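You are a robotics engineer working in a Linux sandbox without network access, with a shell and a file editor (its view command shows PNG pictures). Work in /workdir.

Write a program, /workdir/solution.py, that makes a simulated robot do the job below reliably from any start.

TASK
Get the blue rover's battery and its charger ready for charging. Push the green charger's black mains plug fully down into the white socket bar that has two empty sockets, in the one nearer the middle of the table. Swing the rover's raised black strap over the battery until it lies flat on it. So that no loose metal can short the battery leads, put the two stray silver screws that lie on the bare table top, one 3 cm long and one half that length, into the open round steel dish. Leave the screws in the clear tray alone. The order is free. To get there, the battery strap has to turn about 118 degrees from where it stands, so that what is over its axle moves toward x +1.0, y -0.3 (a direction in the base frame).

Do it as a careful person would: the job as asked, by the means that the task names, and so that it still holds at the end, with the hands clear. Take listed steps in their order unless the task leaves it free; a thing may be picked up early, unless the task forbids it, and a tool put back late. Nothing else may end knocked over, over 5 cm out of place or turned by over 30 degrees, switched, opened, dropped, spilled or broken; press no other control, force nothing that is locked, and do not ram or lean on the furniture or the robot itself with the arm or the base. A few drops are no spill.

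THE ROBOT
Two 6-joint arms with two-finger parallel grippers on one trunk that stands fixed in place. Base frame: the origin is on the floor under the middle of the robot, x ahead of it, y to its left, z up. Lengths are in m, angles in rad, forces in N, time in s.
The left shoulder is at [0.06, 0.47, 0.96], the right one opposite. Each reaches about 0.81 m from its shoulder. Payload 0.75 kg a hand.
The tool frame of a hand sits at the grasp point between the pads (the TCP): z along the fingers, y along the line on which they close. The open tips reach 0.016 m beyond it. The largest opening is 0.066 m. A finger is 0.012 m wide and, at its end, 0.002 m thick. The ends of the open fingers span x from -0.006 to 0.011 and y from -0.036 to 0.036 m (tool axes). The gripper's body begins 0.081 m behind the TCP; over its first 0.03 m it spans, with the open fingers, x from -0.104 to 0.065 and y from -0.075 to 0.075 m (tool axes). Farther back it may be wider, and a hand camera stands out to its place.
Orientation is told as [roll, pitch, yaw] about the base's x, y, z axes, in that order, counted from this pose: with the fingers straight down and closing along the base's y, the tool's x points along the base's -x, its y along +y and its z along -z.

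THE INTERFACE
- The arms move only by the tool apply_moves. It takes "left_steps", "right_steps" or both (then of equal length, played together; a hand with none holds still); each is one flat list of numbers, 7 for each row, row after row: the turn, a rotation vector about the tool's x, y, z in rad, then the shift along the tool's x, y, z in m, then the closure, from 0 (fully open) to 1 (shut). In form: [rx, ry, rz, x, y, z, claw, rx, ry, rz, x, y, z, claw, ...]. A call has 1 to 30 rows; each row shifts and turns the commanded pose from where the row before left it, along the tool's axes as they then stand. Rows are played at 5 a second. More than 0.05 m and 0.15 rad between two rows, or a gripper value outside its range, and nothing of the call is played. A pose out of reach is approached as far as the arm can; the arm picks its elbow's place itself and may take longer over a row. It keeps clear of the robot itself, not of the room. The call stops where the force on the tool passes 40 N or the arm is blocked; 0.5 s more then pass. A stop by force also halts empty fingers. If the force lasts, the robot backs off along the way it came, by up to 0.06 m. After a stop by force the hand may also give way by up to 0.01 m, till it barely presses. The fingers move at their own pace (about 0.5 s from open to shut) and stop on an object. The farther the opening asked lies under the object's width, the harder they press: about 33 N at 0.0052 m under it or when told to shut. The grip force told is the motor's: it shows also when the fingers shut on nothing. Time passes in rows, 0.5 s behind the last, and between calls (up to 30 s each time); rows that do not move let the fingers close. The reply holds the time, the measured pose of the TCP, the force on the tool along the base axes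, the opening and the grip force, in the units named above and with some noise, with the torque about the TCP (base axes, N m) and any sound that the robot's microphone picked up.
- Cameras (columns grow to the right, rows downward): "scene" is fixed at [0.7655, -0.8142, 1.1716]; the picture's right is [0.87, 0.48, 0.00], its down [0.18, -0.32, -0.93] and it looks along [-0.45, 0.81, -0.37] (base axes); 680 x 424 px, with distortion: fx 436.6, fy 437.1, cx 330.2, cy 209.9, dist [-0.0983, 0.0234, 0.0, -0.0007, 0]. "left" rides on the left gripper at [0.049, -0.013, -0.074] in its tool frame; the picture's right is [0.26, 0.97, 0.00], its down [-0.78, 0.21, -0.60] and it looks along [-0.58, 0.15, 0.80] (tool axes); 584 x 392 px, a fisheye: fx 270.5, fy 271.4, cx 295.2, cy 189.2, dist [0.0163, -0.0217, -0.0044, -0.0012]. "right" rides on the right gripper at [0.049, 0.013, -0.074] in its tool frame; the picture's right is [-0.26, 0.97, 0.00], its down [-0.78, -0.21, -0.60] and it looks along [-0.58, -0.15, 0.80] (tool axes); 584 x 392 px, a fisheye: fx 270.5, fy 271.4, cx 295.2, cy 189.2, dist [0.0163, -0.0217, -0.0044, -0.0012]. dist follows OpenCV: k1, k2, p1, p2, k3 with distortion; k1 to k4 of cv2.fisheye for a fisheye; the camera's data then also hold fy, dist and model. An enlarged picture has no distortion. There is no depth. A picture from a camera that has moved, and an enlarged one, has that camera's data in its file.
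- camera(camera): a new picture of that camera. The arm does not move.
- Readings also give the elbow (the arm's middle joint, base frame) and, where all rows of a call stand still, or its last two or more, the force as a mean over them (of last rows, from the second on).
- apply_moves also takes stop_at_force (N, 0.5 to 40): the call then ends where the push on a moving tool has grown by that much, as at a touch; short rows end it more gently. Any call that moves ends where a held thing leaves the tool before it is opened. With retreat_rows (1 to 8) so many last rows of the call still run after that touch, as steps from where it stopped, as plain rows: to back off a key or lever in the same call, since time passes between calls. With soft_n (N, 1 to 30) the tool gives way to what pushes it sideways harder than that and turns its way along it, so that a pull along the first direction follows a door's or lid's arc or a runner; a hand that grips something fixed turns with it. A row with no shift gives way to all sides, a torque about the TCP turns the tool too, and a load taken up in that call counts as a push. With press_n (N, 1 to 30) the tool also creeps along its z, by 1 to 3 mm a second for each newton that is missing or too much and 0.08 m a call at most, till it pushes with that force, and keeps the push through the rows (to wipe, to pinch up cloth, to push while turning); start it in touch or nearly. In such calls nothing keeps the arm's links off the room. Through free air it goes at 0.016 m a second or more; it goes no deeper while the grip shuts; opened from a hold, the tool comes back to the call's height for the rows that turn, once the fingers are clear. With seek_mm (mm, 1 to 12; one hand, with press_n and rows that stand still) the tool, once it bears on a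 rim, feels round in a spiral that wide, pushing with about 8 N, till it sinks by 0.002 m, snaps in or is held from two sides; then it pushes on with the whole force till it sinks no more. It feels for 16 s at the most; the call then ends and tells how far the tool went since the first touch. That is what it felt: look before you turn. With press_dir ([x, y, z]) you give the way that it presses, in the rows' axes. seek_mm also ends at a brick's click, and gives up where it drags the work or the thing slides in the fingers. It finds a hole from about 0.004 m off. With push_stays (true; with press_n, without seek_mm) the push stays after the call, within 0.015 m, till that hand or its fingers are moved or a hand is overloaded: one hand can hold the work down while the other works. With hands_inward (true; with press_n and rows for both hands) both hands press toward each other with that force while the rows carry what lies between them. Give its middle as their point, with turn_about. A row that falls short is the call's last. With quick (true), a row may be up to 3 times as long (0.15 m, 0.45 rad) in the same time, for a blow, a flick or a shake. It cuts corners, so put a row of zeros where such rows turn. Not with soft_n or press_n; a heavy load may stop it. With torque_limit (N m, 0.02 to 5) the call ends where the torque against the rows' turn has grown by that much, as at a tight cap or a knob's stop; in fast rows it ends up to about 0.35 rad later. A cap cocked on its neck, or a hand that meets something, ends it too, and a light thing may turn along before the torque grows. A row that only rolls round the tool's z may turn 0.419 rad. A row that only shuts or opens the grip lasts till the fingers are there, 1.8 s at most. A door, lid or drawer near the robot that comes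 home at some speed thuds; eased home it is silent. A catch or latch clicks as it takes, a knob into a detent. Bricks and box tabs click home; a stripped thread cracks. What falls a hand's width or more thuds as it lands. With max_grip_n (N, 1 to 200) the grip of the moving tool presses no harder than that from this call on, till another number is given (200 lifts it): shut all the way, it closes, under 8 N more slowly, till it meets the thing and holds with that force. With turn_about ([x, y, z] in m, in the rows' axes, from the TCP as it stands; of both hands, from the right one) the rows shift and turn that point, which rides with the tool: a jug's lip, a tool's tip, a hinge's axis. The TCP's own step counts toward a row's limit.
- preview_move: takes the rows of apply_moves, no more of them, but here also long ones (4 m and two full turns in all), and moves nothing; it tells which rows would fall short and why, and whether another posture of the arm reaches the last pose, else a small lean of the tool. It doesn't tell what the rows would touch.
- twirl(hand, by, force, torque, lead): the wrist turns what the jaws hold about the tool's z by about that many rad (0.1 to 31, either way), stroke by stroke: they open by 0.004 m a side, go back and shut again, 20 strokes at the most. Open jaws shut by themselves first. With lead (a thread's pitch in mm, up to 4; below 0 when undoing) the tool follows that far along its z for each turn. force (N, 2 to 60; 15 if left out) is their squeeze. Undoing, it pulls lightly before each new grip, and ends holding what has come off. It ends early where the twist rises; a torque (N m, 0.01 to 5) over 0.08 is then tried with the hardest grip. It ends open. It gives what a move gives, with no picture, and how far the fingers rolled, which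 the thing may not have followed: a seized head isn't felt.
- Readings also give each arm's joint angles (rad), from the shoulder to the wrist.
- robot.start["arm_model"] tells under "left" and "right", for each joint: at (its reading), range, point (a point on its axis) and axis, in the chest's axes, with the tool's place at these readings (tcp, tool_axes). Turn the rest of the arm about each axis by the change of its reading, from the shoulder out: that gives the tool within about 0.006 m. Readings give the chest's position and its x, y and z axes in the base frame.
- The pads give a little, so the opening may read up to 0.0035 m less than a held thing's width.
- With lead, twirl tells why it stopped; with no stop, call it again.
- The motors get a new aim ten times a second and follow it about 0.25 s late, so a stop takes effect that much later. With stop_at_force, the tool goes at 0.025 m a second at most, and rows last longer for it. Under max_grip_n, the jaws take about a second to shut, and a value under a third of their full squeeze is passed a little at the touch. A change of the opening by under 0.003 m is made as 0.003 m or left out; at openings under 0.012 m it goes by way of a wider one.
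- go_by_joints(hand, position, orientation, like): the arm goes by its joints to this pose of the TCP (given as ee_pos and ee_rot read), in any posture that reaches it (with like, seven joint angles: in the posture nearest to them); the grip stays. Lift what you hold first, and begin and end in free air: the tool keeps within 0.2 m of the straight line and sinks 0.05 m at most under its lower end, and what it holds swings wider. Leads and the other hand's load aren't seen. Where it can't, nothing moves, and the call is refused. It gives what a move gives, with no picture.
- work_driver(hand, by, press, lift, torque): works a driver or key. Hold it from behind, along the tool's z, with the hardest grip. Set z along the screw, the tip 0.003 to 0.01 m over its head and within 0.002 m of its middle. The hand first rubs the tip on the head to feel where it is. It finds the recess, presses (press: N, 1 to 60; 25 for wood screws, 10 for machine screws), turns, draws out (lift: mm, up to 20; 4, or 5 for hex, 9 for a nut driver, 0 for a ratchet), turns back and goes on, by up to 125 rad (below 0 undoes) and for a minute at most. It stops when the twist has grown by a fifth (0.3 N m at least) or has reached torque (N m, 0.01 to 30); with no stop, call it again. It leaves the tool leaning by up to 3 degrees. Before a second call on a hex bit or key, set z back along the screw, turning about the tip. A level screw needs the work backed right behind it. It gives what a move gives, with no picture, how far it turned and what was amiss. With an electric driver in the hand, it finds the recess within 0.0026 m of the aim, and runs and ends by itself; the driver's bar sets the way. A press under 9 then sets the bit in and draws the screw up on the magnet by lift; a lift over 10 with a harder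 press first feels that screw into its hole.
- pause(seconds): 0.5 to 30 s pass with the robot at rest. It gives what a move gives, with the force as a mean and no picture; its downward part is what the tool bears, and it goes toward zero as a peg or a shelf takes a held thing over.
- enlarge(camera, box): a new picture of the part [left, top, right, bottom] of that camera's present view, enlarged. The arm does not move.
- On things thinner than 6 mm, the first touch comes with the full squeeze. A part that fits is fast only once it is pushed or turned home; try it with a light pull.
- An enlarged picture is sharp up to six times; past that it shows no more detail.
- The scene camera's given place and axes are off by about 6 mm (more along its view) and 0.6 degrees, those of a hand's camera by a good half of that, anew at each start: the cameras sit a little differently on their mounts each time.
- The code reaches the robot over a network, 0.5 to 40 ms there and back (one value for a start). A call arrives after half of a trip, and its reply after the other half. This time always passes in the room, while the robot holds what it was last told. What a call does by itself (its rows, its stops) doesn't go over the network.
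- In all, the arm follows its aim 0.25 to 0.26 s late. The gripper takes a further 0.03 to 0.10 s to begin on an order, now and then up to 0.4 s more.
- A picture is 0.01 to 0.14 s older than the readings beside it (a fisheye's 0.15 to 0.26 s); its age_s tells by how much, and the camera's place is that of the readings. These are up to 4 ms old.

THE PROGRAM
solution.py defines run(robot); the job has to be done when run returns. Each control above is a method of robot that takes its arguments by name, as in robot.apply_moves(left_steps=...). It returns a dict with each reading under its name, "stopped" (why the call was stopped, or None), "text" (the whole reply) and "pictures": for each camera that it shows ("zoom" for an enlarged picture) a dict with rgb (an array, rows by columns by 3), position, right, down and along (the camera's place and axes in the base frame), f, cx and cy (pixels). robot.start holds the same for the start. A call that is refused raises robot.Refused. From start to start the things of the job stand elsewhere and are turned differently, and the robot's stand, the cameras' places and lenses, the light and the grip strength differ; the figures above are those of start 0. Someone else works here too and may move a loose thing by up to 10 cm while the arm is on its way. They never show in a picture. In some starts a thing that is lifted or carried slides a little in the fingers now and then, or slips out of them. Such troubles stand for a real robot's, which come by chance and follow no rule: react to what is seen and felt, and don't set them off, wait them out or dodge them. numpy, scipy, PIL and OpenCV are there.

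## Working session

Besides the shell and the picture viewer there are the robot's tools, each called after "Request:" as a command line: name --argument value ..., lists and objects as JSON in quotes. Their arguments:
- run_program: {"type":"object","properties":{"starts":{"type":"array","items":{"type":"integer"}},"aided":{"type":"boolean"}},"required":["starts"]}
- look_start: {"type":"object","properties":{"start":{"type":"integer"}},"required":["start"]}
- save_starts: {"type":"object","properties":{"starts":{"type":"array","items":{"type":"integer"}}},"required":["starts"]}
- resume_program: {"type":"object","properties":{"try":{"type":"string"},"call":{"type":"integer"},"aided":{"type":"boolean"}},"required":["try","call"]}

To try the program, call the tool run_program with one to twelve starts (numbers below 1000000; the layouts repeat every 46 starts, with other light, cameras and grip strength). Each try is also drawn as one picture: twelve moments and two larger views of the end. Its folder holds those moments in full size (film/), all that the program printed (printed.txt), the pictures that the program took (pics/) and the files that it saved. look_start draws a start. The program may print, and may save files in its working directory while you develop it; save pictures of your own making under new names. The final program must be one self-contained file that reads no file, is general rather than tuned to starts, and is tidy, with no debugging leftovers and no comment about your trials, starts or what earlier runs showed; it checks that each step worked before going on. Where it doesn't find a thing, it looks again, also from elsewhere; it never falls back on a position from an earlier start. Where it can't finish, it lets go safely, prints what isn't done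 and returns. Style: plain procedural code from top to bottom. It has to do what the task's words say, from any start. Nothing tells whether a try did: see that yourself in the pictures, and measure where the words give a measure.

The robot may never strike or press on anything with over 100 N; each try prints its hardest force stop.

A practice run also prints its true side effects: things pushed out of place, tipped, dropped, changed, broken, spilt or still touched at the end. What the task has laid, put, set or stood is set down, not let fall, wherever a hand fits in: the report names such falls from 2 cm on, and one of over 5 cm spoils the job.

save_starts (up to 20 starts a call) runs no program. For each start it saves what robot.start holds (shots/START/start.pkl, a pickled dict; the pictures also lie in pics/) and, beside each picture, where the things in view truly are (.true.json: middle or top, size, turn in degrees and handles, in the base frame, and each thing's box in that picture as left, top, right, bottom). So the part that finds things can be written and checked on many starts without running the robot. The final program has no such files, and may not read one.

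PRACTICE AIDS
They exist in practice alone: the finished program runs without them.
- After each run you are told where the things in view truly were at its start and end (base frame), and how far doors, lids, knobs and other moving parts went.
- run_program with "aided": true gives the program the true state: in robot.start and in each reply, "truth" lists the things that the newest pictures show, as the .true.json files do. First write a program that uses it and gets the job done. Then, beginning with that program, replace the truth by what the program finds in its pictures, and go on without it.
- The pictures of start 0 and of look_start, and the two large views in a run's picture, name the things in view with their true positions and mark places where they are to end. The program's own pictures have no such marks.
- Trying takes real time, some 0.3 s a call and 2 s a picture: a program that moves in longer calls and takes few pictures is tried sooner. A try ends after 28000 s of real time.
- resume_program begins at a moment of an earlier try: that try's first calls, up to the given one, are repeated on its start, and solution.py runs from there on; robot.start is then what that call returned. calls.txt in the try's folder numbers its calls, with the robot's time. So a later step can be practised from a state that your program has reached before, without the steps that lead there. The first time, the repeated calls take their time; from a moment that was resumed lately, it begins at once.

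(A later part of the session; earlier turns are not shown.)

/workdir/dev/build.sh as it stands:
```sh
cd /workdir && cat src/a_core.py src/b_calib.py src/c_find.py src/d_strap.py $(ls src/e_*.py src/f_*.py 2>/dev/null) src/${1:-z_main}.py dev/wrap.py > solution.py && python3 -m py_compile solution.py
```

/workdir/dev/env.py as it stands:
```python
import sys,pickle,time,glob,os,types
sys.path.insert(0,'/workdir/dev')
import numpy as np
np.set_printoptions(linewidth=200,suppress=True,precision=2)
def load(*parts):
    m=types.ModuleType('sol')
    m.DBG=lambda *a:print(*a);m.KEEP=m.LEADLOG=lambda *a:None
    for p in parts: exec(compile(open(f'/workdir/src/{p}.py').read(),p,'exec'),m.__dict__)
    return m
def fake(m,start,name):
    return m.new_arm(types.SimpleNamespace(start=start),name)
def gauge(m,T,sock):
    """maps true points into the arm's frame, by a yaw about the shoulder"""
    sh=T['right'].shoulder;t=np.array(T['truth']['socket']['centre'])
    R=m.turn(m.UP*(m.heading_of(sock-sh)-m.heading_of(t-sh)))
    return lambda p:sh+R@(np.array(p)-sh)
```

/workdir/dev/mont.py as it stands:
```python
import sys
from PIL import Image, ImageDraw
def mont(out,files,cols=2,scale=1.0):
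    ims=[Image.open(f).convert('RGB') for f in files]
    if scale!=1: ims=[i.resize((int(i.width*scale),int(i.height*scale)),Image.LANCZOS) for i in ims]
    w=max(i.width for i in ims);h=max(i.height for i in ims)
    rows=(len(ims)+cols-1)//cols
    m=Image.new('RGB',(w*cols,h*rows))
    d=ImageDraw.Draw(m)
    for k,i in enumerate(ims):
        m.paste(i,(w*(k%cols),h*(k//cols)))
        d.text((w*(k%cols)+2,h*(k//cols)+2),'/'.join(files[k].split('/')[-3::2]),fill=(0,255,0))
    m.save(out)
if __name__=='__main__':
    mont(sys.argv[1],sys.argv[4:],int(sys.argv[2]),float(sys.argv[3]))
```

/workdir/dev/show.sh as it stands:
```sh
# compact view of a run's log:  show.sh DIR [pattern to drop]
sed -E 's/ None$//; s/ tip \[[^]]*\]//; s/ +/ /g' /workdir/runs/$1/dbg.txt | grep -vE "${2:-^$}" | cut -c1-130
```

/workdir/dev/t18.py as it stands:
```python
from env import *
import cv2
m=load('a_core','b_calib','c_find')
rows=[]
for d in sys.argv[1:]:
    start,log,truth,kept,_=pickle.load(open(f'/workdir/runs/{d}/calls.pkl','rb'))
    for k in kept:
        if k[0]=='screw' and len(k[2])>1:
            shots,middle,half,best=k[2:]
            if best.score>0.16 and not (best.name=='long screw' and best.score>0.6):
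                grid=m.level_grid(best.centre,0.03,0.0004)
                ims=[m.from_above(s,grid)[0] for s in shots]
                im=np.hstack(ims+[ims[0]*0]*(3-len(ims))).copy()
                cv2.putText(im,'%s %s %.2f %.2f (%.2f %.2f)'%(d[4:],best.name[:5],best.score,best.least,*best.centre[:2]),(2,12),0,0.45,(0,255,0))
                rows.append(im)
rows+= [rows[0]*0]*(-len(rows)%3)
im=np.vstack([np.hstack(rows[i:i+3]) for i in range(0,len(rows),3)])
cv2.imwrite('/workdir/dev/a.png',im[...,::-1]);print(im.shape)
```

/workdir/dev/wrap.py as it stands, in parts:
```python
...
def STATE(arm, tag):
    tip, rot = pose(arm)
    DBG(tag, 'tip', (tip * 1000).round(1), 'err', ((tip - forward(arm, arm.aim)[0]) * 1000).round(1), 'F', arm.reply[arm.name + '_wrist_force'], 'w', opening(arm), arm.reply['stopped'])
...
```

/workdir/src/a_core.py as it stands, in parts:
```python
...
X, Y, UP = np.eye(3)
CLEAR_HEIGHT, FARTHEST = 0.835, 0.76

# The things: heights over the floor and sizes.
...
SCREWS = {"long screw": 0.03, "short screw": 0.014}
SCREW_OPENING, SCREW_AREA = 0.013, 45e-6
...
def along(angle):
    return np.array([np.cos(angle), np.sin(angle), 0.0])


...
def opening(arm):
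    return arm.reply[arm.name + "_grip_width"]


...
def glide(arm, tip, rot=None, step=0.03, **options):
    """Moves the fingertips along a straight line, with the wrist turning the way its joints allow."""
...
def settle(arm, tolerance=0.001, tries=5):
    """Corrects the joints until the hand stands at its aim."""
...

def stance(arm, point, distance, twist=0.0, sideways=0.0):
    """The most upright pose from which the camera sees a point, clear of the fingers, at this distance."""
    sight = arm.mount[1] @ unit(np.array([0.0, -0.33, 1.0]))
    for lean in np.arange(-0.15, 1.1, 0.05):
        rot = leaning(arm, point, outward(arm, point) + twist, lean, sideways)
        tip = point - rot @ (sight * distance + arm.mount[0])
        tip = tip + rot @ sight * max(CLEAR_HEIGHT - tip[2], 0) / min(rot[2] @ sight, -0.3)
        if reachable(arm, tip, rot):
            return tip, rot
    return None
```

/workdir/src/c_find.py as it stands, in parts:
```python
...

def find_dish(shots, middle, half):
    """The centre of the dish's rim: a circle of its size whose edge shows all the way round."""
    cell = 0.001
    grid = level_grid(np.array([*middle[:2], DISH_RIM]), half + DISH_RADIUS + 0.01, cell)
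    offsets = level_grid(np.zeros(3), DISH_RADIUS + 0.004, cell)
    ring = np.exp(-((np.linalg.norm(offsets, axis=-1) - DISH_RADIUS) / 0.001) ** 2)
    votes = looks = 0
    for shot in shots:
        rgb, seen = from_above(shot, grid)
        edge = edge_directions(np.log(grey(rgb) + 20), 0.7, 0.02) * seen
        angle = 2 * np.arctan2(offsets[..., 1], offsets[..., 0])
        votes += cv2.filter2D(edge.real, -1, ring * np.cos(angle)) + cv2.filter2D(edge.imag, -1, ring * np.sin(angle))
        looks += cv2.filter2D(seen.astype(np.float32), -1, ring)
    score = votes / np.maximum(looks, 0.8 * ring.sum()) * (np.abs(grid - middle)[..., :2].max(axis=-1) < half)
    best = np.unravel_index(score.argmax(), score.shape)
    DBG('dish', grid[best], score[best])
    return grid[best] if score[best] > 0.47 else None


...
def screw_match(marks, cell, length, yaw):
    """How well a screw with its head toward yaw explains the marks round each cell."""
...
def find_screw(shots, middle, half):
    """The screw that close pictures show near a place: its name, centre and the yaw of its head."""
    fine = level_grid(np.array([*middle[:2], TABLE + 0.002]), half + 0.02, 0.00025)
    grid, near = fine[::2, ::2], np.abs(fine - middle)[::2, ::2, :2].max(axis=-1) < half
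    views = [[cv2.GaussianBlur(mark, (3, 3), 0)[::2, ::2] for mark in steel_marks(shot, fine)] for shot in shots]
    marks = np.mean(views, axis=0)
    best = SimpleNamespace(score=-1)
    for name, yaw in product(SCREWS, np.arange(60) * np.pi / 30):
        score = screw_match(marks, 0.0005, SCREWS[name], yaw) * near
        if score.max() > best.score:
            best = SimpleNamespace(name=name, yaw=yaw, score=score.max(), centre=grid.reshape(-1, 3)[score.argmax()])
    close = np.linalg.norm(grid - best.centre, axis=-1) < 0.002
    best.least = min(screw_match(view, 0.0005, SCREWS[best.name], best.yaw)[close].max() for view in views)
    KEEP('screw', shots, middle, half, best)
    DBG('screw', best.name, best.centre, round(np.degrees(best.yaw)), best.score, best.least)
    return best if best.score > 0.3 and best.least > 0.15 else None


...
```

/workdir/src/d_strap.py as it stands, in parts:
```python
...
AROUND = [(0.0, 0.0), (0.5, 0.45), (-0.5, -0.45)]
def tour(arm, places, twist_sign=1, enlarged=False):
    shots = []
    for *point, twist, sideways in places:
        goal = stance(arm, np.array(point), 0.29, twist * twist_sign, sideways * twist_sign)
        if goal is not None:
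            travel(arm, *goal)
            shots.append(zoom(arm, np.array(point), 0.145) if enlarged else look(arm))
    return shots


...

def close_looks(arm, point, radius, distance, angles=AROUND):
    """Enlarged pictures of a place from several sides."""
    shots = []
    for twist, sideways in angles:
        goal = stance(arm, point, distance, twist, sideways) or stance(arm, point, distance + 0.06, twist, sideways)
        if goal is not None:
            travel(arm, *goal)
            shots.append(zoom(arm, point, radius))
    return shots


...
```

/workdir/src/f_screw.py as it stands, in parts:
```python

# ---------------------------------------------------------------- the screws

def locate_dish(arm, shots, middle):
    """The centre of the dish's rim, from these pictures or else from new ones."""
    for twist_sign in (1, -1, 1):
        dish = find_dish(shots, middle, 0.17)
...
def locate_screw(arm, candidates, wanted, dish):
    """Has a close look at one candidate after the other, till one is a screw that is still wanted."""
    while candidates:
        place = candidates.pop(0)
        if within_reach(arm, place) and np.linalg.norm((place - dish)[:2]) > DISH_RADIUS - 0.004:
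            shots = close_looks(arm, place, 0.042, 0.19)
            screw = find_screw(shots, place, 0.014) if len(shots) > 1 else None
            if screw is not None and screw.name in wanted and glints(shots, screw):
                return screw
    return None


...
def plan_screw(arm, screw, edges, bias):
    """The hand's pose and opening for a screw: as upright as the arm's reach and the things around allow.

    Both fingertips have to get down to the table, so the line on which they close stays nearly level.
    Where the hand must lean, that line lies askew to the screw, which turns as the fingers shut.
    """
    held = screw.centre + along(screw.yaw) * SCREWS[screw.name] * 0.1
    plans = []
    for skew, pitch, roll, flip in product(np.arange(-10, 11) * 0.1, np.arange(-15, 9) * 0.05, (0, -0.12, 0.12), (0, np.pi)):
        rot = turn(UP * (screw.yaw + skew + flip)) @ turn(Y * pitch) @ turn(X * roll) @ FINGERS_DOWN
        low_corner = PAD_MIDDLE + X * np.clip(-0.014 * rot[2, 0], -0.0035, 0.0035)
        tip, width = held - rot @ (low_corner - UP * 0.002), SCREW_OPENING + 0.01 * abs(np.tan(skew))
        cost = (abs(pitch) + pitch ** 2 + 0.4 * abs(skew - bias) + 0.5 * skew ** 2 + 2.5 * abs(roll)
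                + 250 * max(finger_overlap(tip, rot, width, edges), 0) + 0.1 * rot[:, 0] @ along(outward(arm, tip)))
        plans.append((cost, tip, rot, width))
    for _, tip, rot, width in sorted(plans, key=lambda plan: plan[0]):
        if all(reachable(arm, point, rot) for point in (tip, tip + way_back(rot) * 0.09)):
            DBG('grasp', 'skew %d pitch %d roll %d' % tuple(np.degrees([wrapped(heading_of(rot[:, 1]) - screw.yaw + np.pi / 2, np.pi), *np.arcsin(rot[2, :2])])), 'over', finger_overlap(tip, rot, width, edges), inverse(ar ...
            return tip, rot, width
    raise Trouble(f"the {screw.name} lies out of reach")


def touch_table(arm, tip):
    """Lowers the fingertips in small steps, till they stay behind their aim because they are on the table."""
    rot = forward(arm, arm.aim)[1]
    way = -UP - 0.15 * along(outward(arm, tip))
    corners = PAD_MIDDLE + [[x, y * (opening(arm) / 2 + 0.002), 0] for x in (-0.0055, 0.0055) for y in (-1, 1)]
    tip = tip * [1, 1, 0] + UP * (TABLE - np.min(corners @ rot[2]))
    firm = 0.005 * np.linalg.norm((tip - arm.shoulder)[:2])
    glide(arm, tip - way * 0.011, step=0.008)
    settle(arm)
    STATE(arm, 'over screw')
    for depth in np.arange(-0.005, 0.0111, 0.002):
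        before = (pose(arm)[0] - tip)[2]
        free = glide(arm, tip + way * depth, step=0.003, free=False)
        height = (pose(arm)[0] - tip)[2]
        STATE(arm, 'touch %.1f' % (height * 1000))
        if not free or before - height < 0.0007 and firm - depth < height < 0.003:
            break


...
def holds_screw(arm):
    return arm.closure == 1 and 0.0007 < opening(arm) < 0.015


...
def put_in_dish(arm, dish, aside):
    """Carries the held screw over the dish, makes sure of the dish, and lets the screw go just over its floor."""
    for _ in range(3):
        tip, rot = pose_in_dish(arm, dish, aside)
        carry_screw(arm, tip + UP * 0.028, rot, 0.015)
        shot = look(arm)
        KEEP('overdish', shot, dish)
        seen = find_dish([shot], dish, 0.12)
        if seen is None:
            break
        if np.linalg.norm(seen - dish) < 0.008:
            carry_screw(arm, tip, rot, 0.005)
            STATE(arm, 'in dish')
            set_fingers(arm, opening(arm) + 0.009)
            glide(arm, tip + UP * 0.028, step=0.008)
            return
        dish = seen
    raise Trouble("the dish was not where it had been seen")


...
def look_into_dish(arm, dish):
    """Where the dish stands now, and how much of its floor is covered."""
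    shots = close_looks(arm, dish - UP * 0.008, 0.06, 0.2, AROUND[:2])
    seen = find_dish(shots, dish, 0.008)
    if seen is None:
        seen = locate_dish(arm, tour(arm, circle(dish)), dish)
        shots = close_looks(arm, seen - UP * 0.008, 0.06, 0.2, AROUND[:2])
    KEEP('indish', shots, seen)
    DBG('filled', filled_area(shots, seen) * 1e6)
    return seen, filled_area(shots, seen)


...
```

Request:
run_program --starts '[1,12,24,8]' --aided true

```text
start 1: the program ran to its end; ended at 409 s after 260 calls; force stops 0; side effects: none; picture: runs/014_start1/film.png
truly, at the start (base frame, m): battery charger plug middle [0.551, -0.242, 0.761], turned -173.0 degrees; socket middle [0.402, -0.31, 0.768], turned 90.0 degrees; battery strap middle [0.522, 0.259, 0.88], turned to 120.0 degrees (shut -3.0, open 170.0); long screw middle [0.609, -0.078, 0.742], turned -84.0 degrees; steel parts dish middle [0.649, -0.225, 0.752], turned 78.0 degrees; short screw middle [0.552, -0.317, 0.742], turned 160.0 degrees; motor nut middle [0.491, 0.228, 0.827], turned 75.0 degrees; balance wire middle [0.5, 0.121, 0.798]; balance wire middle [0.503, 0.119, 0.799]; balance wire middle [0.506, 0.118, 0.798]; balance wire middle [0.508, 0.118, 0.798]; balance board middle [0.39, 0.055, 0.744], turned 90.0 degrees; battery power lead middle [0.534, 0.092, 0.799]; balance board lead middle [0.394, 0.011, 0.746]; drive wheel middle [0.443, 0.258, 0.778], turned to 0.0 degrees (shut 0.0, open 360.0); start button middle [0.457, -0.038, 0.788], slid to -0.0 (shut 0.0, open 0.002)
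truly, at the end (base frame, m): battery charger plug middle [0.402, -0.31, 0.782], turned 90.0 degrees; socket middle [0.402, -0.31, 0.768], turned 90.0 degrees; battery strap middle [0.568, 0.246, 0.852], turned to -0.4 degrees (shut -3.0, open 170.0); long screw middle [0.65, -0.236, 0.749], turned -159.0 degrees; steel parts dish middle [0.649, -0.225, 0.752], turned 78.0 degrees; short screw middle [0.638, -0.217, 0.749], turned -150.0 degrees; slotted wall panel middle [0.457, 0.333, 0.849], turned 75.0 degrees; drive wheel middle [0.443, 0.257, 0.778], turned to 0.0 degrees (shut 0.0, open 360.0); rover battery middle [0.567, 0.267, 0.839], turned 75.0 degrees; battery charger cord middle [0.453, -0.249, 0.762]; rover chassis middle [0.609, 0.397, 0.805], turned 75.0 degrees; organiser lid middle [0.575, 0.623, 0.818], turned to 91.0 degrees (shut 0.0, open 92.0); controller module middle [0.644, 0.338, 0.849], turned 75.0 degrees; timber stand middle [0.573, 0.281, 0.776], turned 75.0 degrees; terminal block middle [0.502, 0.652, 0.75], turned 33.0 degrees; kitchen scale middle [0.62, -0.455, 0.749], turned 90.0 degrees
truly, parts that move: battery strap turns from -3 (shut) to 170 (open) degrees: 120 at the start, -0.4 to 120 on the way, -0.4 at the end; drive wheel turns from 0 (shut) to 360 (open) degrees: 0 at the start, 0 to 0 on the way, 0 at the end; start button slides from 0 (shut) to 2 (open) mm: -0 at the start, -0 to -0 on the way, -0 at the end; drive wheel turns from 0 (shut) to 360 (open) degrees: 0 at the start, 0 to 0 on the way, 0 at the end; drive wheel turns from 0 (shut) to 360 (open) degrees: 0 at the start, 0 to 0 on the way, 0 at the end; organiser lid turns from 0 (shut) to 92 (open) degrees: 91 at the start, 91 to 91 on the way, 91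 at the end; drive wheel turns from 0 (shut) to 360 (open) degrees: 0 at the start, 0 to 0 on the way, 0 at the end; drive wheel turns from 0 (shut) to 360 (open) degrees: 0 at the start, 0 to 0 on the way, 0 at the end

start 12: the program ran to its end; ended at 405 s after 261 calls; force stops 0; side effects: none; picture: runs/014_start12/film.png
truly, at the start (base frame, m): battery charger plug middle [0.526, -0.213, 0.761], turned 85.0 degrees; socket middle [0.402, -0.31, 0.768], turned 90.0 degrees; battery strap middle [0.522, 0.259, 0.88], turned to 120.0 degrees (shut -3.0, open 170.0); long screw middle [0.672, -0.165, 0.742], turned -48.0 degrees; steel parts dish middle [0.627, -0.238, 0.752], turned 5.0 degrees; short screw middle [0.612, -0.317, 0.742], turned 169.0 degrees; balance wire middle [0.5, 0.121, 0.798]; balance wire middle [0.503, 0.119, 0.799]; balance wire middle [0.506, 0.118, 0.798]; balance wire middle [0.508, 0.118, 0.798]; balance board middle [0.39, 0.055, 0.744], turned 90.0 degrees; balance board lead middle [0.394, 0.011, 0.746]; start button middle [0.457, -0.038, 0.788], slid to -0.0 (shut 0.0, open 0.002); battery power lead middle [0.534, 0.092, 0.799]; battery return lead middle [0.545, 0.09, 0.796]; drive wheel middle [0.443, 0.258, 0.778], turned to 0.0 degrees (shut 0.0, open 360.0)
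truly, at the end (base frame, m): battery charger plug middle [0.402, -0.31, 0.782], turned 90.0 degrees; socket middle [0.402, -0.31, 0.768], turned 90.0 degrees; battery strap middle [0.568, 0.246, 0.852], turned to -0.4 degrees (shut -3.0, open 170.0); long screw middle [0.627, -0.25, 0.749], turned 24.0 degrees; steel parts dish middle [0.627, -0.238, 0.752], turned 5.0 degrees; short screw middle [0.624, -0.231, 0.749], turned -161.0 degrees; slotted wall panel middle [0.457, 0.332, 0.849], turned 76.0 degrees; battery charger cord middle [0.457, -0.259, 0.759]; rover battery middle [0.567, 0.267, 0.839], turned 76.0 degrees; organiser lid middle [0.575, 0.623, 0.818], turned to 91.0 degrees (shut 0.0, open 92.0); rover chassis middle [0.61, 0.397, 0.805], turned 76.0 degrees; controller module middle [0.644, 0.338, 0.849], turned 76.0 degrees; terminal block middle [0.502, 0.652, 0.75], turned 33.0 degrees; timber stand middle [0.574, 0.281, 0.776], turned 76.0 degrees; terminal block middle [0.492, 0.684, 0.75], turned 45.0 degrees; kitchen scale middle [0.62, -0.455, 0.749], turned 90.0 degrees
truly, parts that move: battery strap turns from -3 (shut) to 170 (open) degrees: 120 at the start, -0.4 to 120 on the way, -0.4 at the end; start button slides from 0 (shut) to 2 (open) mm: -0 at the start, -0 to -0 on the way, -0 at the end; drive wheel turns from 0 (shut) to 360 (open) degrees: 0 at the start, 0 to 0 on the way, 0 at the end; charger mode switch slides from 0 (shut) to 10 (open) mm: 0 at the start, 0 to 0 on the way, 0 at the end; drive wheel turns from 0 (shut) to 360 (open) degrees: 0 at the start, 0 to 0 on the way, 0 at the end; drive wheel turns from 0 (shut) to 360 (open) degrees: 0 at the start, 0 to 0 on the way, 0 at the end; organiser lid turns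 from 0 (shut) to 92 (open) degrees: 91 at the start, 91 to 91 on the way, 91 at the end; drive wheel turns from 0 (shut) to 360 (open) degrees: 0 at the start, 0 to 0 on the way, 0 at the end

start 24: the program ran to its end; ended at 1196 s after 733 calls; force stops 0; side effects: none; picture: runs/014_start24/film.png
truly, at the start (base frame, m): battery charger plug middle [0.48, -0.238, 0.761], turned 134.0 degrees; socket middle [0.352, -0.31, 0.768], turned 90.0 degrees; battery strap middle [0.472, 0.259, 0.88], turned to 120.0 degrees (shut -3.0, open 170.0); long screw middle [0.63, -0.155, 0.742], turned 129.0 degrees; steel parts dish middle [0.572, -0.249, 0.752], turned -84.0 degrees; short screw middle [0.412, -0.376, 0.742], turned 80.0 degrees; balance wire middle [0.45, 0.121, 0.798]; balance wire middle [0.453, 0.119, 0.799]; balance wire middle [0.456, 0.118, 0.798]; balance wire middle [0.458, 0.118, 0.798]; start button middle [0.407, -0.038, 0.788], slid to -0.0 (shut 0.0, open 0.002); battery power lead middle [0.484, 0.092, 0.799]; battery return lead middle [0.495, 0.09, 0.796]; motor nut middle [0.417, 0.236, 0.827], turned 75.0 degrees; balance board middle [0.34, 0.055, 0.744], turned 90.0 degrees; charger mode switch middle [0.407, -0.08, 0.789], slid to 0.0 (shut 0.0, open 0.01)
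truly, at the end (base frame, m): battery charger plug middle [0.352, -0.31, 0.782], turned 90.0 degrees; socket middle [0.352, -0.31, 0.768], turned 90.0 degrees; battery strap middle [0.519, 0.246, 0.852], turned to -0.4 degrees (shut -3.0, open 170.0); long screw middle [0.564, -0.247, 0.749], turned -158.0 degrees; steel parts dish middle [0.572, -0.249, 0.752], turned -84.0 degrees; slotted wall panel middle [0.408, 0.331, 0.849], turned 76.0 degrees; motor nut middle [0.418, 0.234, 0.827], turned 76.0 degrees; motor nut middle [0.443, 0.226, 0.827], turned 76.0 degrees; rover battery middle [0.518, 0.266, 0.839], turned 76.0 degrees; drive wheel middle [0.394, 0.255, 0.778], turned to 0.0 degrees (shut 0.0, open 360.0); rover chassis middle [0.56, 0.397, 0.805], turned 76.0 degrees; organiser lid middle [0.525, 0.623, 0.818], turned to 91.0 degrees (shut 0.0, open 92.0); controller module middle [0.595, 0.338, 0.849], turned 76.0 degrees; battery charger cord middle [0.426, -0.253, 0.769]; timber stand middle [0.524, 0.281, 0.776], turned 76.0 degrees; kitchen scale middle [0.57, -0.455, 0.749], turned 90.0 degrees
truly, parts that move: battery strap turns from -3 (shut) to 170 (open) degrees: 120 at the start, -0.4 to 120 on the way, -0.4 at the end; start button slides from 0 (shut) to 2 (open) mm: -0 at the start, -0 to -0 on the way, -0 at the end; charger mode switch slides from 0 (shut) to 10 (open) mm: 0 at the start, 0 to 0 on the way, 0 at the end; drive wheel turns from 0 (shut) to 360 (open) degrees: 0 at the start, 0 to 0 on the way, 0 at the end; drive wheel turns from 0 (shut) to 360 (open) degrees: 0 at the start, 0 to 0 on the way, 0 at the end; drive wheel turns from 0 (shut) to 360 (open) degrees: 0 at the start, 0 to 0 on the way, 0 at the end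; organiser lid turns from 0 (shut) to 92 (open) degrees: 91 at the start, 91 to 91 on the way, 91 at the end; drive wheel turns from 0 (shut) to 360 (open) degrees: 0 at the start, 0 to 0 on the way, 0 at the end
202 TROUBLE a screw slipped from the fingers
320 TROUBLE the short screw was not gripped
360 TROUBLE the short screw was not gripped
Not done: putting the screws into the dish (the short screw did not show in the dish).

start 8: the program ran to its end; ended at 407 s after 258 calls; force stops 0; side effects: none; picture: runs/014_start8/film.png
truly, at the start (base frame, m): battery charger plug middle [0.45, -0.195, 0.761], turned 15.0 degrees; socket middle [0.352, -0.21, 0.768], turned 90.0 degrees; battery strap middle [0.472, 0.359, 0.88], turned to 120.0 degrees (shut -3.0, open 170.0); long screw middle [0.559, 0.009, 0.742], turned -132.0 degrees; steel parts dish middle [0.567, -0.087, 0.752], turned 127.0 degrees; short screw middle [0.42, -0.283, 0.742], turned 63.0 degrees; charge current dial middle [0.408, -0.021, 0.793], turned to 0.0 degrees (shut 0.0, open 180.0); charger mode switch middle [0.407, 0.02, 0.789], slid to 0.0 (shut 0.0, open 0.01); battery charger cord middle [0.448, -0.159, 0.753]; battery charger middle [0.385, 0.015, 0.762], turned 90.0 degrees; start button middle [0.407, 0.062, 0.788], slid to -0.0 (shut 0.0, open 0.002); balance board lead middle [0.344, 0.111, 0.746]; motor nut middle [0.417, 0.336, 0.827], turned 75.0 degrees; motor nut middle [0.441, 0.328, 0.827], turned 75.0 degrees; balance wire middle [0.45, 0.221, 0.798]; balance wire middle [0.453, 0.219, 0.799]
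truly, at the end (base frame, m): battery charger plug middle [0.352, -0.21, 0.782], turned 90.0 degrees; socket middle [0.352, -0.21, 0.768], turned 90.0 degrees; battery strap middle [0.519, 0.346, 0.852], turned to -0.4 degrees (shut -3.0, open 170.0); long screw middle [0.559, -0.085, 0.749], turned -143.0 degrees; steel parts dish middle [0.567, -0.087, 0.752], turned 127.0 degrees; short screw middle [0.583, -0.087, 0.749], turned 35.0 degrees; slotted wall panel middle [0.408, 0.432, 0.849], turned 76.0 degrees; motor nut middle [0.427, 0.363, 0.827], turned 76.0 degrees; motor nut middle [0.418, 0.335, 0.827], turned 76.0 degrees; motor nut middle [0.443, 0.327, 0.827], turned 76.0 degrees; drive wheel middle [0.394, 0.356, 0.778], turned to 0.0 degrees (shut 0.0, open 360.0); rover battery middle [0.518, 0.367, 0.839], turned 76.0 degrees; rover chassis middle [0.56, 0.497, 0.805], turned 76.0 degrees; controller module middle [0.595, 0.438, 0.849], turned 76.0 degrees; timber stand middle [0.524, 0.381, 0.776], turned 76.0 degrees; balance wire middle [0.451, 0.22, 0.798]
truly, parts that move: battery strap turns from -3 (shut) to 170 (open) degrees: 120 at the start, -0.4 to 120 on the way, -0.4 at the end; charge current dial turns from 0 (shut) to 180 (open) degrees: 0 at the start, 0 to 0 on the way, 0 at the end; charger mode switch slides from 0 (shut) to 10 (open) mm: 0 at the start, 0 to 0 on the way, 0 at the end; start button slides from 0 (shut) to 2 (open) mm: -0 at the start, -0 to -0 on the way, -0 at the end; drive wheel turns from 0 (shut) to 360 (open) degrees: 0 at the start, 0 to 0 on the way, 0 at the end; organiser lid turns from 0 (shut) to 92 (open) degrees: 91 at the start, 91 to 91 on the way, 91 at the end; test button slides from 0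 (shut) to 1 (open) mm: -0 at the start, -0 to -0 on the way, -0 at the end; kitchen scale tare button slides from 0 (shut) to 2 (open) mm: -0 at the start, -0 to -0 on the way, -0 at the end
```

```bash
cd /workdir && sh dev/show.sh 014_start24 'plug|refit|push|above| in [0-9]' | sed -n 1,90p; for s in 1 12 8; do grep -E "strap|filled|dish \[|grasp|shut" runs/014_start$s/dbg.txt | sed -E 's/ tip \[[^]]*\]//; s/ +/ /g' | cut -c1-110; done
```

```text
31 level left 0.0025
43 strap height 0.0056
52 strap green [0. 0. 0.]
87 sockets 6 6 6
96 level right -0.0011
168 dish [ 0.574 -0.243 0.763] 0.8234
177 screw long screw [ 0.632 -0.1481 0.742 ] 312 0.5511 0.4428
177 grasp skew 40 pitch -28 roll 0 over -0.0206 [ 0.61 1.15 0.75 -0.43 0.91 0.95]
184 screw long screw [ 0.632 -0.1491 0.742 ] 312 0.654 0.654
191 over screw err [ 1.4 0.2 -0.4] F [-1.0, -0.5, -8.7] w 0.0216
192 touch 2.7 err [-0.5 -0.2 -2.3] F [7.7, 5.1, 2.9] w 0.0216
193 touch 1.4 err [-0.3 -0.6 -1.6] F [13.2, 10.1, 4.6] w 0.022
194 touch 1.4 err [ 0. -0.4 0.4] F [7.0, 5.8, 7.1] w 0.022
195 touch 1.2 err [ 0.4 -0.2 2.2] F [14.0, 12.6, 8.7] w 0.0216
196 touch 1.3 err [0.7 0.1 4.3] F [10.3, 11.1, 10.6] w 0.0216
197 true long screw [0.63, -0.155, 0.742] 129.0 3
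198 soft err [0.8 0.5 4.2] F [4.9, 6.1, 11.8] w 0.0198
199 shut 2.1 err [1.2 0.2 4.4] F [-14.9, -10.3, 9.5] w 0.0043
200 true long screw [0.629, -0.157, 0.744] 171.0 26
201 lifted err [-0.4 1. 3.4] F [24.4, 16.0, -8.8] w 0.0043
202 stop stopped in row 12 (right hand): the held thing left the tool; the commanded pose is now the measured one
202 TROUBLE a screw slipped from the fingers
211 dish [ 0.574 -0.242 0.763] 0.7985
211 filled 8.0625
229 screw long screw [ 0.6295 -0.1616 0.742 ] 36 0.0091 -0.0069
238 screw long screw [ 0.5985 -0.0995 0.742 ] 66 0.6421 0.6847
238 grasp skew -11 pitch -22 roll 0 over -0.0522 [ 0.56 1.14 0.74 0.19 0.9 -0.48]
244 screw long screw [ 0.598 -0.1 0.742] 246 0.7105 0.7105
248 over screw err [-0.3 -0.5 -0.2] F [2.0, 0.5, -9.0] w 0.0151
249 touch 8.3 err [0.6 0.2 3.3] F [6.3, 2.2, 5.4] w 0.0151
250 touch 5.5 err [0.4 0.1 2.5] F [1.7, -0.1, 5.7] w 0.0151
251 touch 4.7 err [0.8 0.4 3.7] F [2.6, 0.6, 5.6] w 0.0151
252 touch 1.4 err [ 0.1 -0. 2.4] F [-12.3, -8.8, 6.8] w 0.0151
253 touch 1.4 err [0.7 0.3 4.4] F [-1.3, -1.6, 7.8] w 0.0151
254 true long screw [0.597, -0.107, 0.742] -111.0 177
255 soft err [2.9 0.3 4.4] F [17.3, 9.3, 7.1] w 0.005
256 shut 2.1 err [2.9 0.3 4.4] F [14.4, 8.7, 7.3] w 0.005
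257 true long screw [0.6, -0.107, 0.742] -124.0 176
258 lifted err [ 0.9 -0.3 -1. ] F [27.0, 16.0, -6.8] w 0.004
261 dish [ 0.572 -0.244 0.763] 0.6007
262 in dish err [ 1. -2.1 1.9] F [-7.3, -4.7, 5.5] w 0.004
272 dish [ 0.574 -0.242 0.763] 0.7936
272 filled 168.1875
281 screw short screw [ 0.7288 -0.2355 0.742 ] 72 0.1943 0.1532
290 screw long screw [ 0.5722 -0.0535 0.742 ] 0 -0.0 -0.5133
299 screw short screw [ 0.416 -0.3714 0.742 ] 264 0.6224 0.546
299 grasp skew -37 pitch -31 roll -5 over -0.0 [ 0.35 0.78 1.54 -0.16 1.36 2.73]
303 screw short screw [ 0.4145 -0.3719 0.742 ] 252 0.4987 0.4987
310 over screw err [1. 0.3 1. ] F [9.7, 2.0, 9.2] w 0.0198
311 touch 6.2 err [2.9 0.7 1.2] F [10.8, 2.8, 9.3] w 0.0198
312 touch 5.4 err [3. 0.7 2.4] F [3.6, -0.2, 11.4] w 0.0194
313 touch 3.0 err [3.6 0.8 2. ] F [3.3, -0.1, 12.1] w 0.0194
314 touch 1.4 err [4.2 0.8 2.4] F [9.6, 2.6, 11.1] w 0.0194
315 touch 1.0 err [4.5 0.9 4. ] F [10.5, 1.2, 13.8] w 0.0194
316 true short screw [0.412, -0.376, 0.742] 80.0 6
317 soft err [ 6.4 -1.3 4.1] F [-10.0, -6.4, 16.0] w 0.0036
318 shut 1.9 err [ 6.4 -1.1 4. ] F [-9.6, -6.7, 17.6] w 0.0029
319 true short screw [0.415, -0.381, 0.742] 43.0 62
320 stop stopped in row 3 (right hand): the held thing left the tool; the commanded pose is now the measured one
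320 lifted err [0. 0. 0.] F [2.8, 2.0, 0.9] w 0.0 stopped in row 3 (right hand): the held thing left the tool; the commanded pose 
320 TROUBLE the short screw was not gripped
342 screw short screw [ 0.4155 -0.3784 0.742 ] 252 0.5251 0.3907
342 grasp skew -57 pitch 20 roll 0 over 0.0003 [ 0.25 0.66 1.72 -0. 1.11 -0.01]
346 screw short screw [ 0.415 -0.3784 0.742 ] 252 0.4988 0.4988
350 over screw err [ 0.9 0.3 -0.2] F [-4.8, -1.0, 3.0] w 0.0292
351 touch 7.1 err [1.9 0.1 2.1] F [1.8, 0.6, 7.4] w 0.0288
352 touch 5.1 err [2.2 0.3 2.1] F [2.8, 1.0, 8.3] w 0.0288
353 touch 3.1 err [2.5 0. 2.1] F [5.6, 2.2, 8.3] w 0.0288
354 touch 1.2 err [2.8 0.1 2.2] F [5.7, 1.7, 10.6] w 0.0288
355 touch 0.5 err [ 3.1 -0. 3.5] F [0.7, 0.3, 11.3] w 0.0288
356 true short screw [0.411, -0.383, 0.742] 68.0 174
357 soft err [2. 3.4 3.3] F [4.6, 5.1, 14.3] w 0.018
358 shut 3.0 err [3.7 1.9 5.5] F [7.1, 3.5, 15.7] w 0.0
359 true short screw [0.408, -0.384, 0.742] 14.0 173
360 lifted err [-0.6 -0.2 -1.3] F [-1.8, 0.6, -9.3] w 0.0
360 TROUBLE the short screw was not gripped
380 screw short screw [ 0.4115 -0.3794 0.742 ] 198 0.4313 0.1443
389 screw short screw [ 0.4118 -0.3794 0.742 ] 192 0.3669 0.0257
398 screw short screw [ 0.4473 -0.3821 0.742 ] 234 0.1925 0.2212
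407 screw short screw [ 0.4849 -0.455 0.742 ] 6 0.245 0.1232
416 screw short screw [ 0.4108 -0.3796 0.742 ] 192 0.4088 0.0868
425 screw short screw [ 0.4472 -0.382 0.742 ] 234 0.2013 0.2244
434 screw short screw [ 0.4844 -0.4594 0.742 ] 24 0.1676 0.1479
443 screw short screw [0.6343 0.0083 0.742 ] 96 0.1109 0.0109
452 screw short screw [ 0.6749 -0.4074 0.742 ] 6 0.1589 -0.0259
461 screw long screw [ 0.3493 -0.3846 0.742 ] 0 -0.0 -0.0707
470 screw long screw [ 0.6563 -0.4628 0.742 ] 276 0.1652 0.1108
503 dish [ 0.574 -0.243 0.763] 0.8437
512 screw short screw [ 0.4113 -0.3793 0.742 ] 192 0.4076 0.0706
521 screw short screw [ 0.6484 -0.0174 0.742 ] 78 0.083 -0.0266
42 strap height 0.0061
51 strap green [0. 0. 0.]
104 plug grasp [ 0.42 0.83 1.21 0.04 1.07 -1.28] [ 0.43 0.37 2. -0. 0.78 0.44]
169 dish [ 0.644 -0.231 0.763] 0.8168
178 grasp skew 0 pitch 0 roll 0 over -0.0567 [0.29 0.83 1.32 0. 0.99 0.71]
198 shut -1.2 err [ 0. -2.8 3.8] F [-3.5, -3.3, 14.0] w 0.0048 None
203 dish [ 0.644 -0.23 0.763] 0.5778
214 dish [ 0.644 -0.23 0.763] 0.8319
214 filled 87.0625
223 grasp skew -34 pitch -28 roll 0 over -0.0393 [ 0.55 1.16 0.72 0.33 0.84 -0.69]
242 shut -0.2 err [2.8 1.3 4.1] F [-10.6, -7.3, 7.5] w 0.0034 None
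247 dish [ 0.645 -0.23 0.763] 0.5824
258 dish [ 0.644 -0.23 0.763] 0.8418
258 filled 255.6875
41 strap height 0.0063
50 strap green [0. 0. 0.]
103 plug grasp [ 0.52 0.84 1.19 -0.05 1.1 0.63] [ 0.43 0.39 1.97 -0. 0.79 0.43]
167 dish [ 0.628 -0.24 0.763] 0.8255
176 grasp skew 0 pitch 0 roll 0 over -0.014 [0.27 1.08 0.81 0. 1.25 0.47]
196 shut -1.2 err [ 2.8 -1.1 3.8] F [7.0, 0.2, 11.8] w 0.0043 None
201 dish [ 0.629 -0.24 0.763] 0.4989
212 dish [ 0.628 -0.24 0.763] 0.8123
212 filled 91.625
221 grasp skew 43 pitch -31 roll 5 over -0.0007 [ 0.53 1.17 0.73 -0.34 0.75 0.83]
243 shut 0.9 err [2.9 2.9 4.9] F [-21.2, -12.2, 5.7] w 0.0035 None
248 dish [ 0.629 -0.239 0.763] 0.5893
259 dish [ 0.628 -0.24 0.763] 0.8149
259 filled 257.9375
45 strap height 0.0061
54 strap green [0. 0. 0.]
107 plug grasp [ 0.63 0.68 1.51 -0.03 0.96 1.96] [0.74 0.42 1.91 0. 0.81 0.73]
169 dish [ 0.564 -0.079 0.763] 0.875
178 grasp skew 0 pitch -34 roll 0 over -0.0046 [ 0.77 1.13 0.82 0.07 0.59 -0.12]
199 shut 1.2 err [1.9 1.4 5.4] F [-5.4, -6.0, 8.1] w 0.004 None
204 dish [ 0.563 -0.08 0.763] 0.6622
215 dish [ 0.563 -0.079 0.763] 0.8333
215 filled 166.6875
224 grasp skew 0 pitch 22 roll 0 over 0.0 [ 0.58 0.77 1.52 -0.19 1.23 -0.37]
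240 shut 0.5 err [ 1.8 -1.2 2.9] F [-1.5, -1.7, 10.9] w 0.0046 None
245 dish [ 0.564 -0.08 0.763] 0.6124
256 dish [ 0.563 -0.079 0.763] 0.8407
256 filled 264.25
```

```bash
cd /workdir && python3 - <<'E'
import json,glob,sys
sys.path.insert(0,'dev')
from mont import mont
fs=[]
for f in sorted(glob.glob('/workdir/runs/014_start24/pics/*_zoom.json')):
    p=json.load(open(f)).get('position')
    if p and abs(p[1]+0.81)<0.08: fs.append(f[:-5]+'.png')
print([f.split('/')[-1] for f in fs])
mont('dev/a.png',fs,4,0.6)
E
sed -i 's/if best.score>0.16 and not.*/if best.score>0.3:/' dev/t18.py; cp dev/a.png dev/b.png; python3 dev/t18.py 014_start24
```

```text
[]
(604, 1359, 3)Traceback (most recent call last):
  File "<stdin>", line 9, in <module>
  File "/workdir/dev/mont.py", line 6, in mont
    w=max(i.width for i in ims);h=max(i.height for i in ims)
ValueError: max() iterable argument is empty
```

View /workdir/dev/b.png

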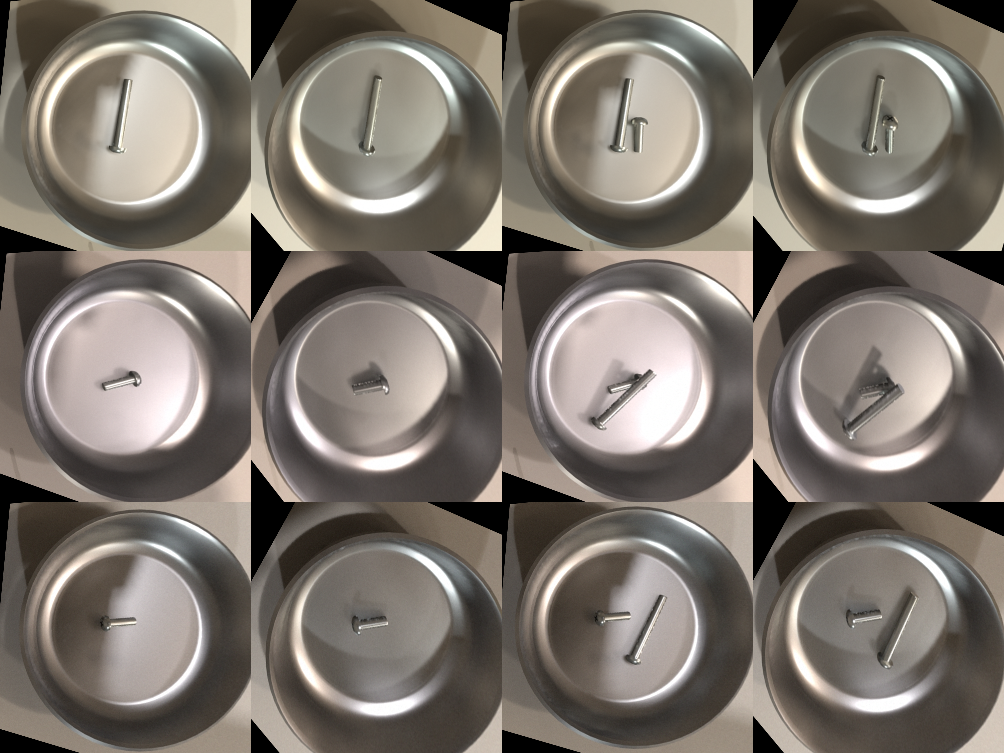

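View /workdir/dev/a.png

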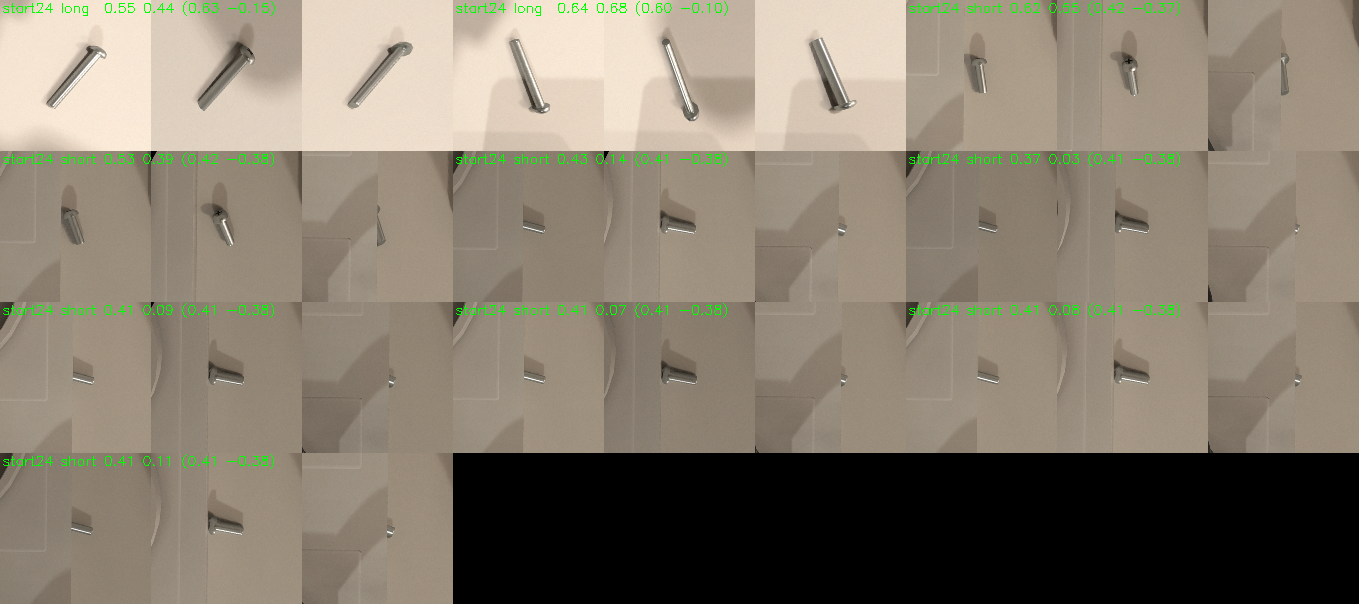

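```bash
cd /workdir && python3 - <<'E'
def sub(p,*pairs):
    s=open(p).read()
    for a,b in pairs:
        assert s.count(a)==1,(p,a,s.count(a))
        s=s.replace(a,b)
    open(p,'w').write(s)
sub('src/a_core.py',
('''def stance(arm, point, distance, twist=0.0, sideways=0.0):
    """The most upright pose from which the camera sees a point, clear of the fingers, at this distance."""''',
'''def stance(arm, point, distance, twist, sideways, least_lean):
    """The least leaning pose from which the camera sees a point, clear of the fingers, at this distance."""'''),
('np.arange(-0.15, 1.1, 0.05)','np.arange(least_lean, 1.1, 0.05)'),
('CLEAR_HEIGHT, FARTHEST = 0.835, 0.76','CLEAR_HEIGHT, FARTHEST = 0.835, 0.76\nUPRIGHT, LOOKING_BACK = -0.15, -0.5'))
sub('src/d_strap.py',
('twist * twist_sign, sideways * twist_sign)','twist * twist_sign, sideways * twist_sign, LOOKING_BACK if enlarged else UPRIGHT)'),
('def close_looks(arm, point, radius, distance, angles=AROUND):','def close_looks(arm, point, radius, distance, angles=AROUND, lean=UPRIGHT):'),
('stance(arm, point, distance, twist, sideways) or stance(arm, point, distance + 0.06, twist, sideways)','stance(arm, point, distance, twist, sideways, lean) or stance(arm, point, distance + 0.06, twist, sideways, lean)'))
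sub('src/c_find.py',
('def find_dish(shots, middle, half):','def find_dish(shots, middle, half, least=0.47):'),
('score[best] > 0.47 else','score[best] > least else'),
('''    best.least = min(screw_match(view, 0.0005, SCREWS[best.name], best.yaw)[close].max() for view in views)''',
'''    best.least = np.median([screw_match(view, 0.0005, SCREWS[best.name], best.yaw)[close].max() for view in views])'''),
('best.least > 0.15','best.least > 0.2'))
sub('src/f_screw.py',
('shots = close_looks(arm, place, 0.042, 0.19)','shots = close_looks(arm, place, 0.042, 0.19, lean=LOOKING_BACK)'),
('''    Where the hand must lean, that line lies askew to the screw, which turns as the fingers shut.
''','''    Where the hand must lean, that line lies askew to the screw, which turns as the fingers shut.
    A screw too short for that is taken by its ends.
'''),
('''    held = screw.centre + along(screw.yaw) * SCREWS[screw.name] * 0.1
    plans = []
    for skew, pitch, roll, flip in product(np.arange(-10, 11) * 0.1, np.arange(-15, 9) * 0.05, (0, -0.12, 0.12), (0, np.pi)):
''','''    length = SCREWS[screw.name]
    skews = [(skew, 0.4 * abs(skew - bias) + 0.5 * skew ** 2) for skew in np.arange(-10, 11) * 0.1 if abs(skew) < 35 * length]
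    skews += [(np.pi / 2, END_ON - bias)] if length < 0.02 else []
    plans = []
    for (skew, doubt), pitch, roll, flip in product(skews, np.arange(-15, 9) * 0.05, np.arange(-3, 4) * 0.08, (0, np.pi)):
'''),
('''        tip, width = held - rot @ (low_corner - UP * 0.002), SCREW_OPENING + 0.01 * abs(np.tan(skew))
        cost = (abs(pitch) + pitch ** 2 + 0.4 * abs(skew - bias) + 0.5 * skew ** 2 + 2.5 * abs(roll)
''','''        tip = screw.centre - rot @ (low_corner - UP * 0.002)
        width = SCREW_OPENING + min(0.01 * abs(np.tan(skew)), length - 0.003)
        cost = (doubt + abs(pitch) + pitch ** 2 + 1.5 * abs(roll) + 8 * roll ** 2
'''),
('''    glide(arm, tip - way * 0.011, step=0.008)
    settle(arm)
    STATE(arm, 'over screw')
    for depth in np.arange(-0.005, 0.0111, 0.002):
''','''    glide(arm, tip - way * 0.017, step=0.008)
    settle(arm, tries=3)
    for clearance in (0.012, 0.008, 0.005):
        glide(arm, tip - way * clearance, step=0.003)
        STATE(arm, 'over screw')
    for depth in np.arange(-0.002, 0.0101, 0.002):
'''),
('0.0007 < opening(arm) < 0.015','0.0007 < opening(arm) < 0.017'),
('''        seen = find_dish([shot], dish, 0.12)
        if seen is None:
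            break
        if np.linalg.norm(seen - dish) < 0.008:
''','''        if find_dish([shot], dish, 0.006, least=0.35) is not None:
'''),
('''        dish = seen
''','''        dish = find_dish([shot], dish, 0.12)
        if dish is None:
            break
'''),
('seen = find_dish(shots, dish, 0.008)','seen = find_dish(shots, dish, 0.015, least=0.55)'),
('# ---------------------------------------------------------------- the screws\n','# ---------------------------------------------------------------- the screws\n\nEND_ON = 0.45\n\n'))
E
cd dev; python3 t21.py | sed -E 's/ q[345] [-0-9.]+//g; s/ dish [-0-9]+\/0//g'
```

```text
0 r 0.61 skew -12 pitch -8 roll -4 over -31.8 || r 0.44 skew 0 pitch 0 roll 0 over -14.8
1 r 0.67 skew -30 pitch -28 roll -4 over -40.4 || r 0.52 skew 0 pitch 0 roll 0 over -54.3
2 r 0.58 skew 0 pitch -2 roll 0 over -21.6 || r 0.51 skew 0 pitch 0 roll 0 over -40.3
3 r 0.62 skew 0 pitch 0 roll -9 over -76.3 || r 0.50 skew 0 pitch 0 roll 0 over -56.7
4 - || -
5 r 0.69 skew 11 pitch -34 roll 0 over -6.5 || r 0.54 skew 0 pitch 0 roll 0 over -117.6
6 r 0.55 skew 0 pitch 0 roll 0 over -39.1 || r 0.59 skew 0 pitch 0 roll 4 over -22.0
7 r 0.60 skew 0 pitch -8 roll 0 over -102.8 || -
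8 r 0.69 skew 0 pitch -34 roll 0 over -5.2 || r 0.41 skew -1 pitch 14 roll 4 over -0.3
9 - || r 0.47 skew 0 pitch 0 roll 0 over -32.8
10 r 0.64 skew -18 pitch -22 roll -4 over -14.3 || -
11 r 0.63 skew 0 pitch -17 roll 0 over -59.2 || -
12 r 0.68 skew 37 pitch -40 roll 3 over -0.7 || r 0.57 skew 0 pitch 0 roll 0 over -15.1
13 r 0.67 skew -17 pitch -28 roll 0 over -69.4 || -
14 - || r 0.40 skew 0 pitch 0 roll 0 over -9.3
15 r 0.68 skew 42 pitch -34 roll 3 over -41.8 || r 0.62 skew 0 pitch -14 roll 0 over -16.8
16 r 0.59 skew 0 pitch -5 roll 0 over -27.1 || r 0.50 skew 0 pitch 0 roll 0 over -4.2
17 r 0.68 skew -17 pitch -34 roll 0 over -63.1 || -
18 r 0.63 skew 0 pitch 0 roll -13 over -99.4 || r 0.37 skew -90 pitch 2 roll 0 over -0.9
19 - || -
20 r 0.64 skew 19 pitch -14 roll 8 over -47.7 || r 0.44 skew 0 pitch 0 roll 0 over -23.9
21 r 0.58 skew 0 pitch -2 roll 0 over -41.2 || r 0.51 skew 0 pitch 0 roll 0 over -43.6
22 r 0.56 skew 0 pitch 0 roll 0 over -22.3 || r 0.45 skew 0 pitch 0 roll 0 over -36.8
23 r 0.58 skew 0 pitch -2 roll 0 over -26.5 || -
24 r 0.65 skew 36 pitch -25 roll 4 over -27.1 || r 0.36 skew -90 pitch 17 roll 0 over -0.5
25 r 0.62 skew 0 pitch -11 roll 0 over -35.4 || r 0.50 skew 0 pitch 0 roll 0 over -53.7
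26 r 0.66 skew -22 pitch -25 roll 0 over -10.8 || r 0.43 skew 0 pitch 2 roll 0 over -0.1
27 r 0.62 skew 0 pitch -14 roll 0 over -36.9 || r 0.44 skew 0 pitch 0 roll 0 over -36.7
28 r 0.61 skew 0 pitch -14 roll 0 over -9.9 || r 0.50 skew 0 pitch 0 roll 0 over -17.1
29 r 0.61 skew 6 pitch -8 roll 4 over -46.8 || r 0.45 skew 0 pitch 0 roll 0 over -20.1
0.37456226348876953
```

```bash
cd /workdir && sed -i 's/1.5 \* abs(roll) + 8 \* roll \*\* 2/1.5 * abs(roll) + 20 * roll ** 2/' src/f_screw.py && sh dev/build.sh
```

```text
(no output)
```

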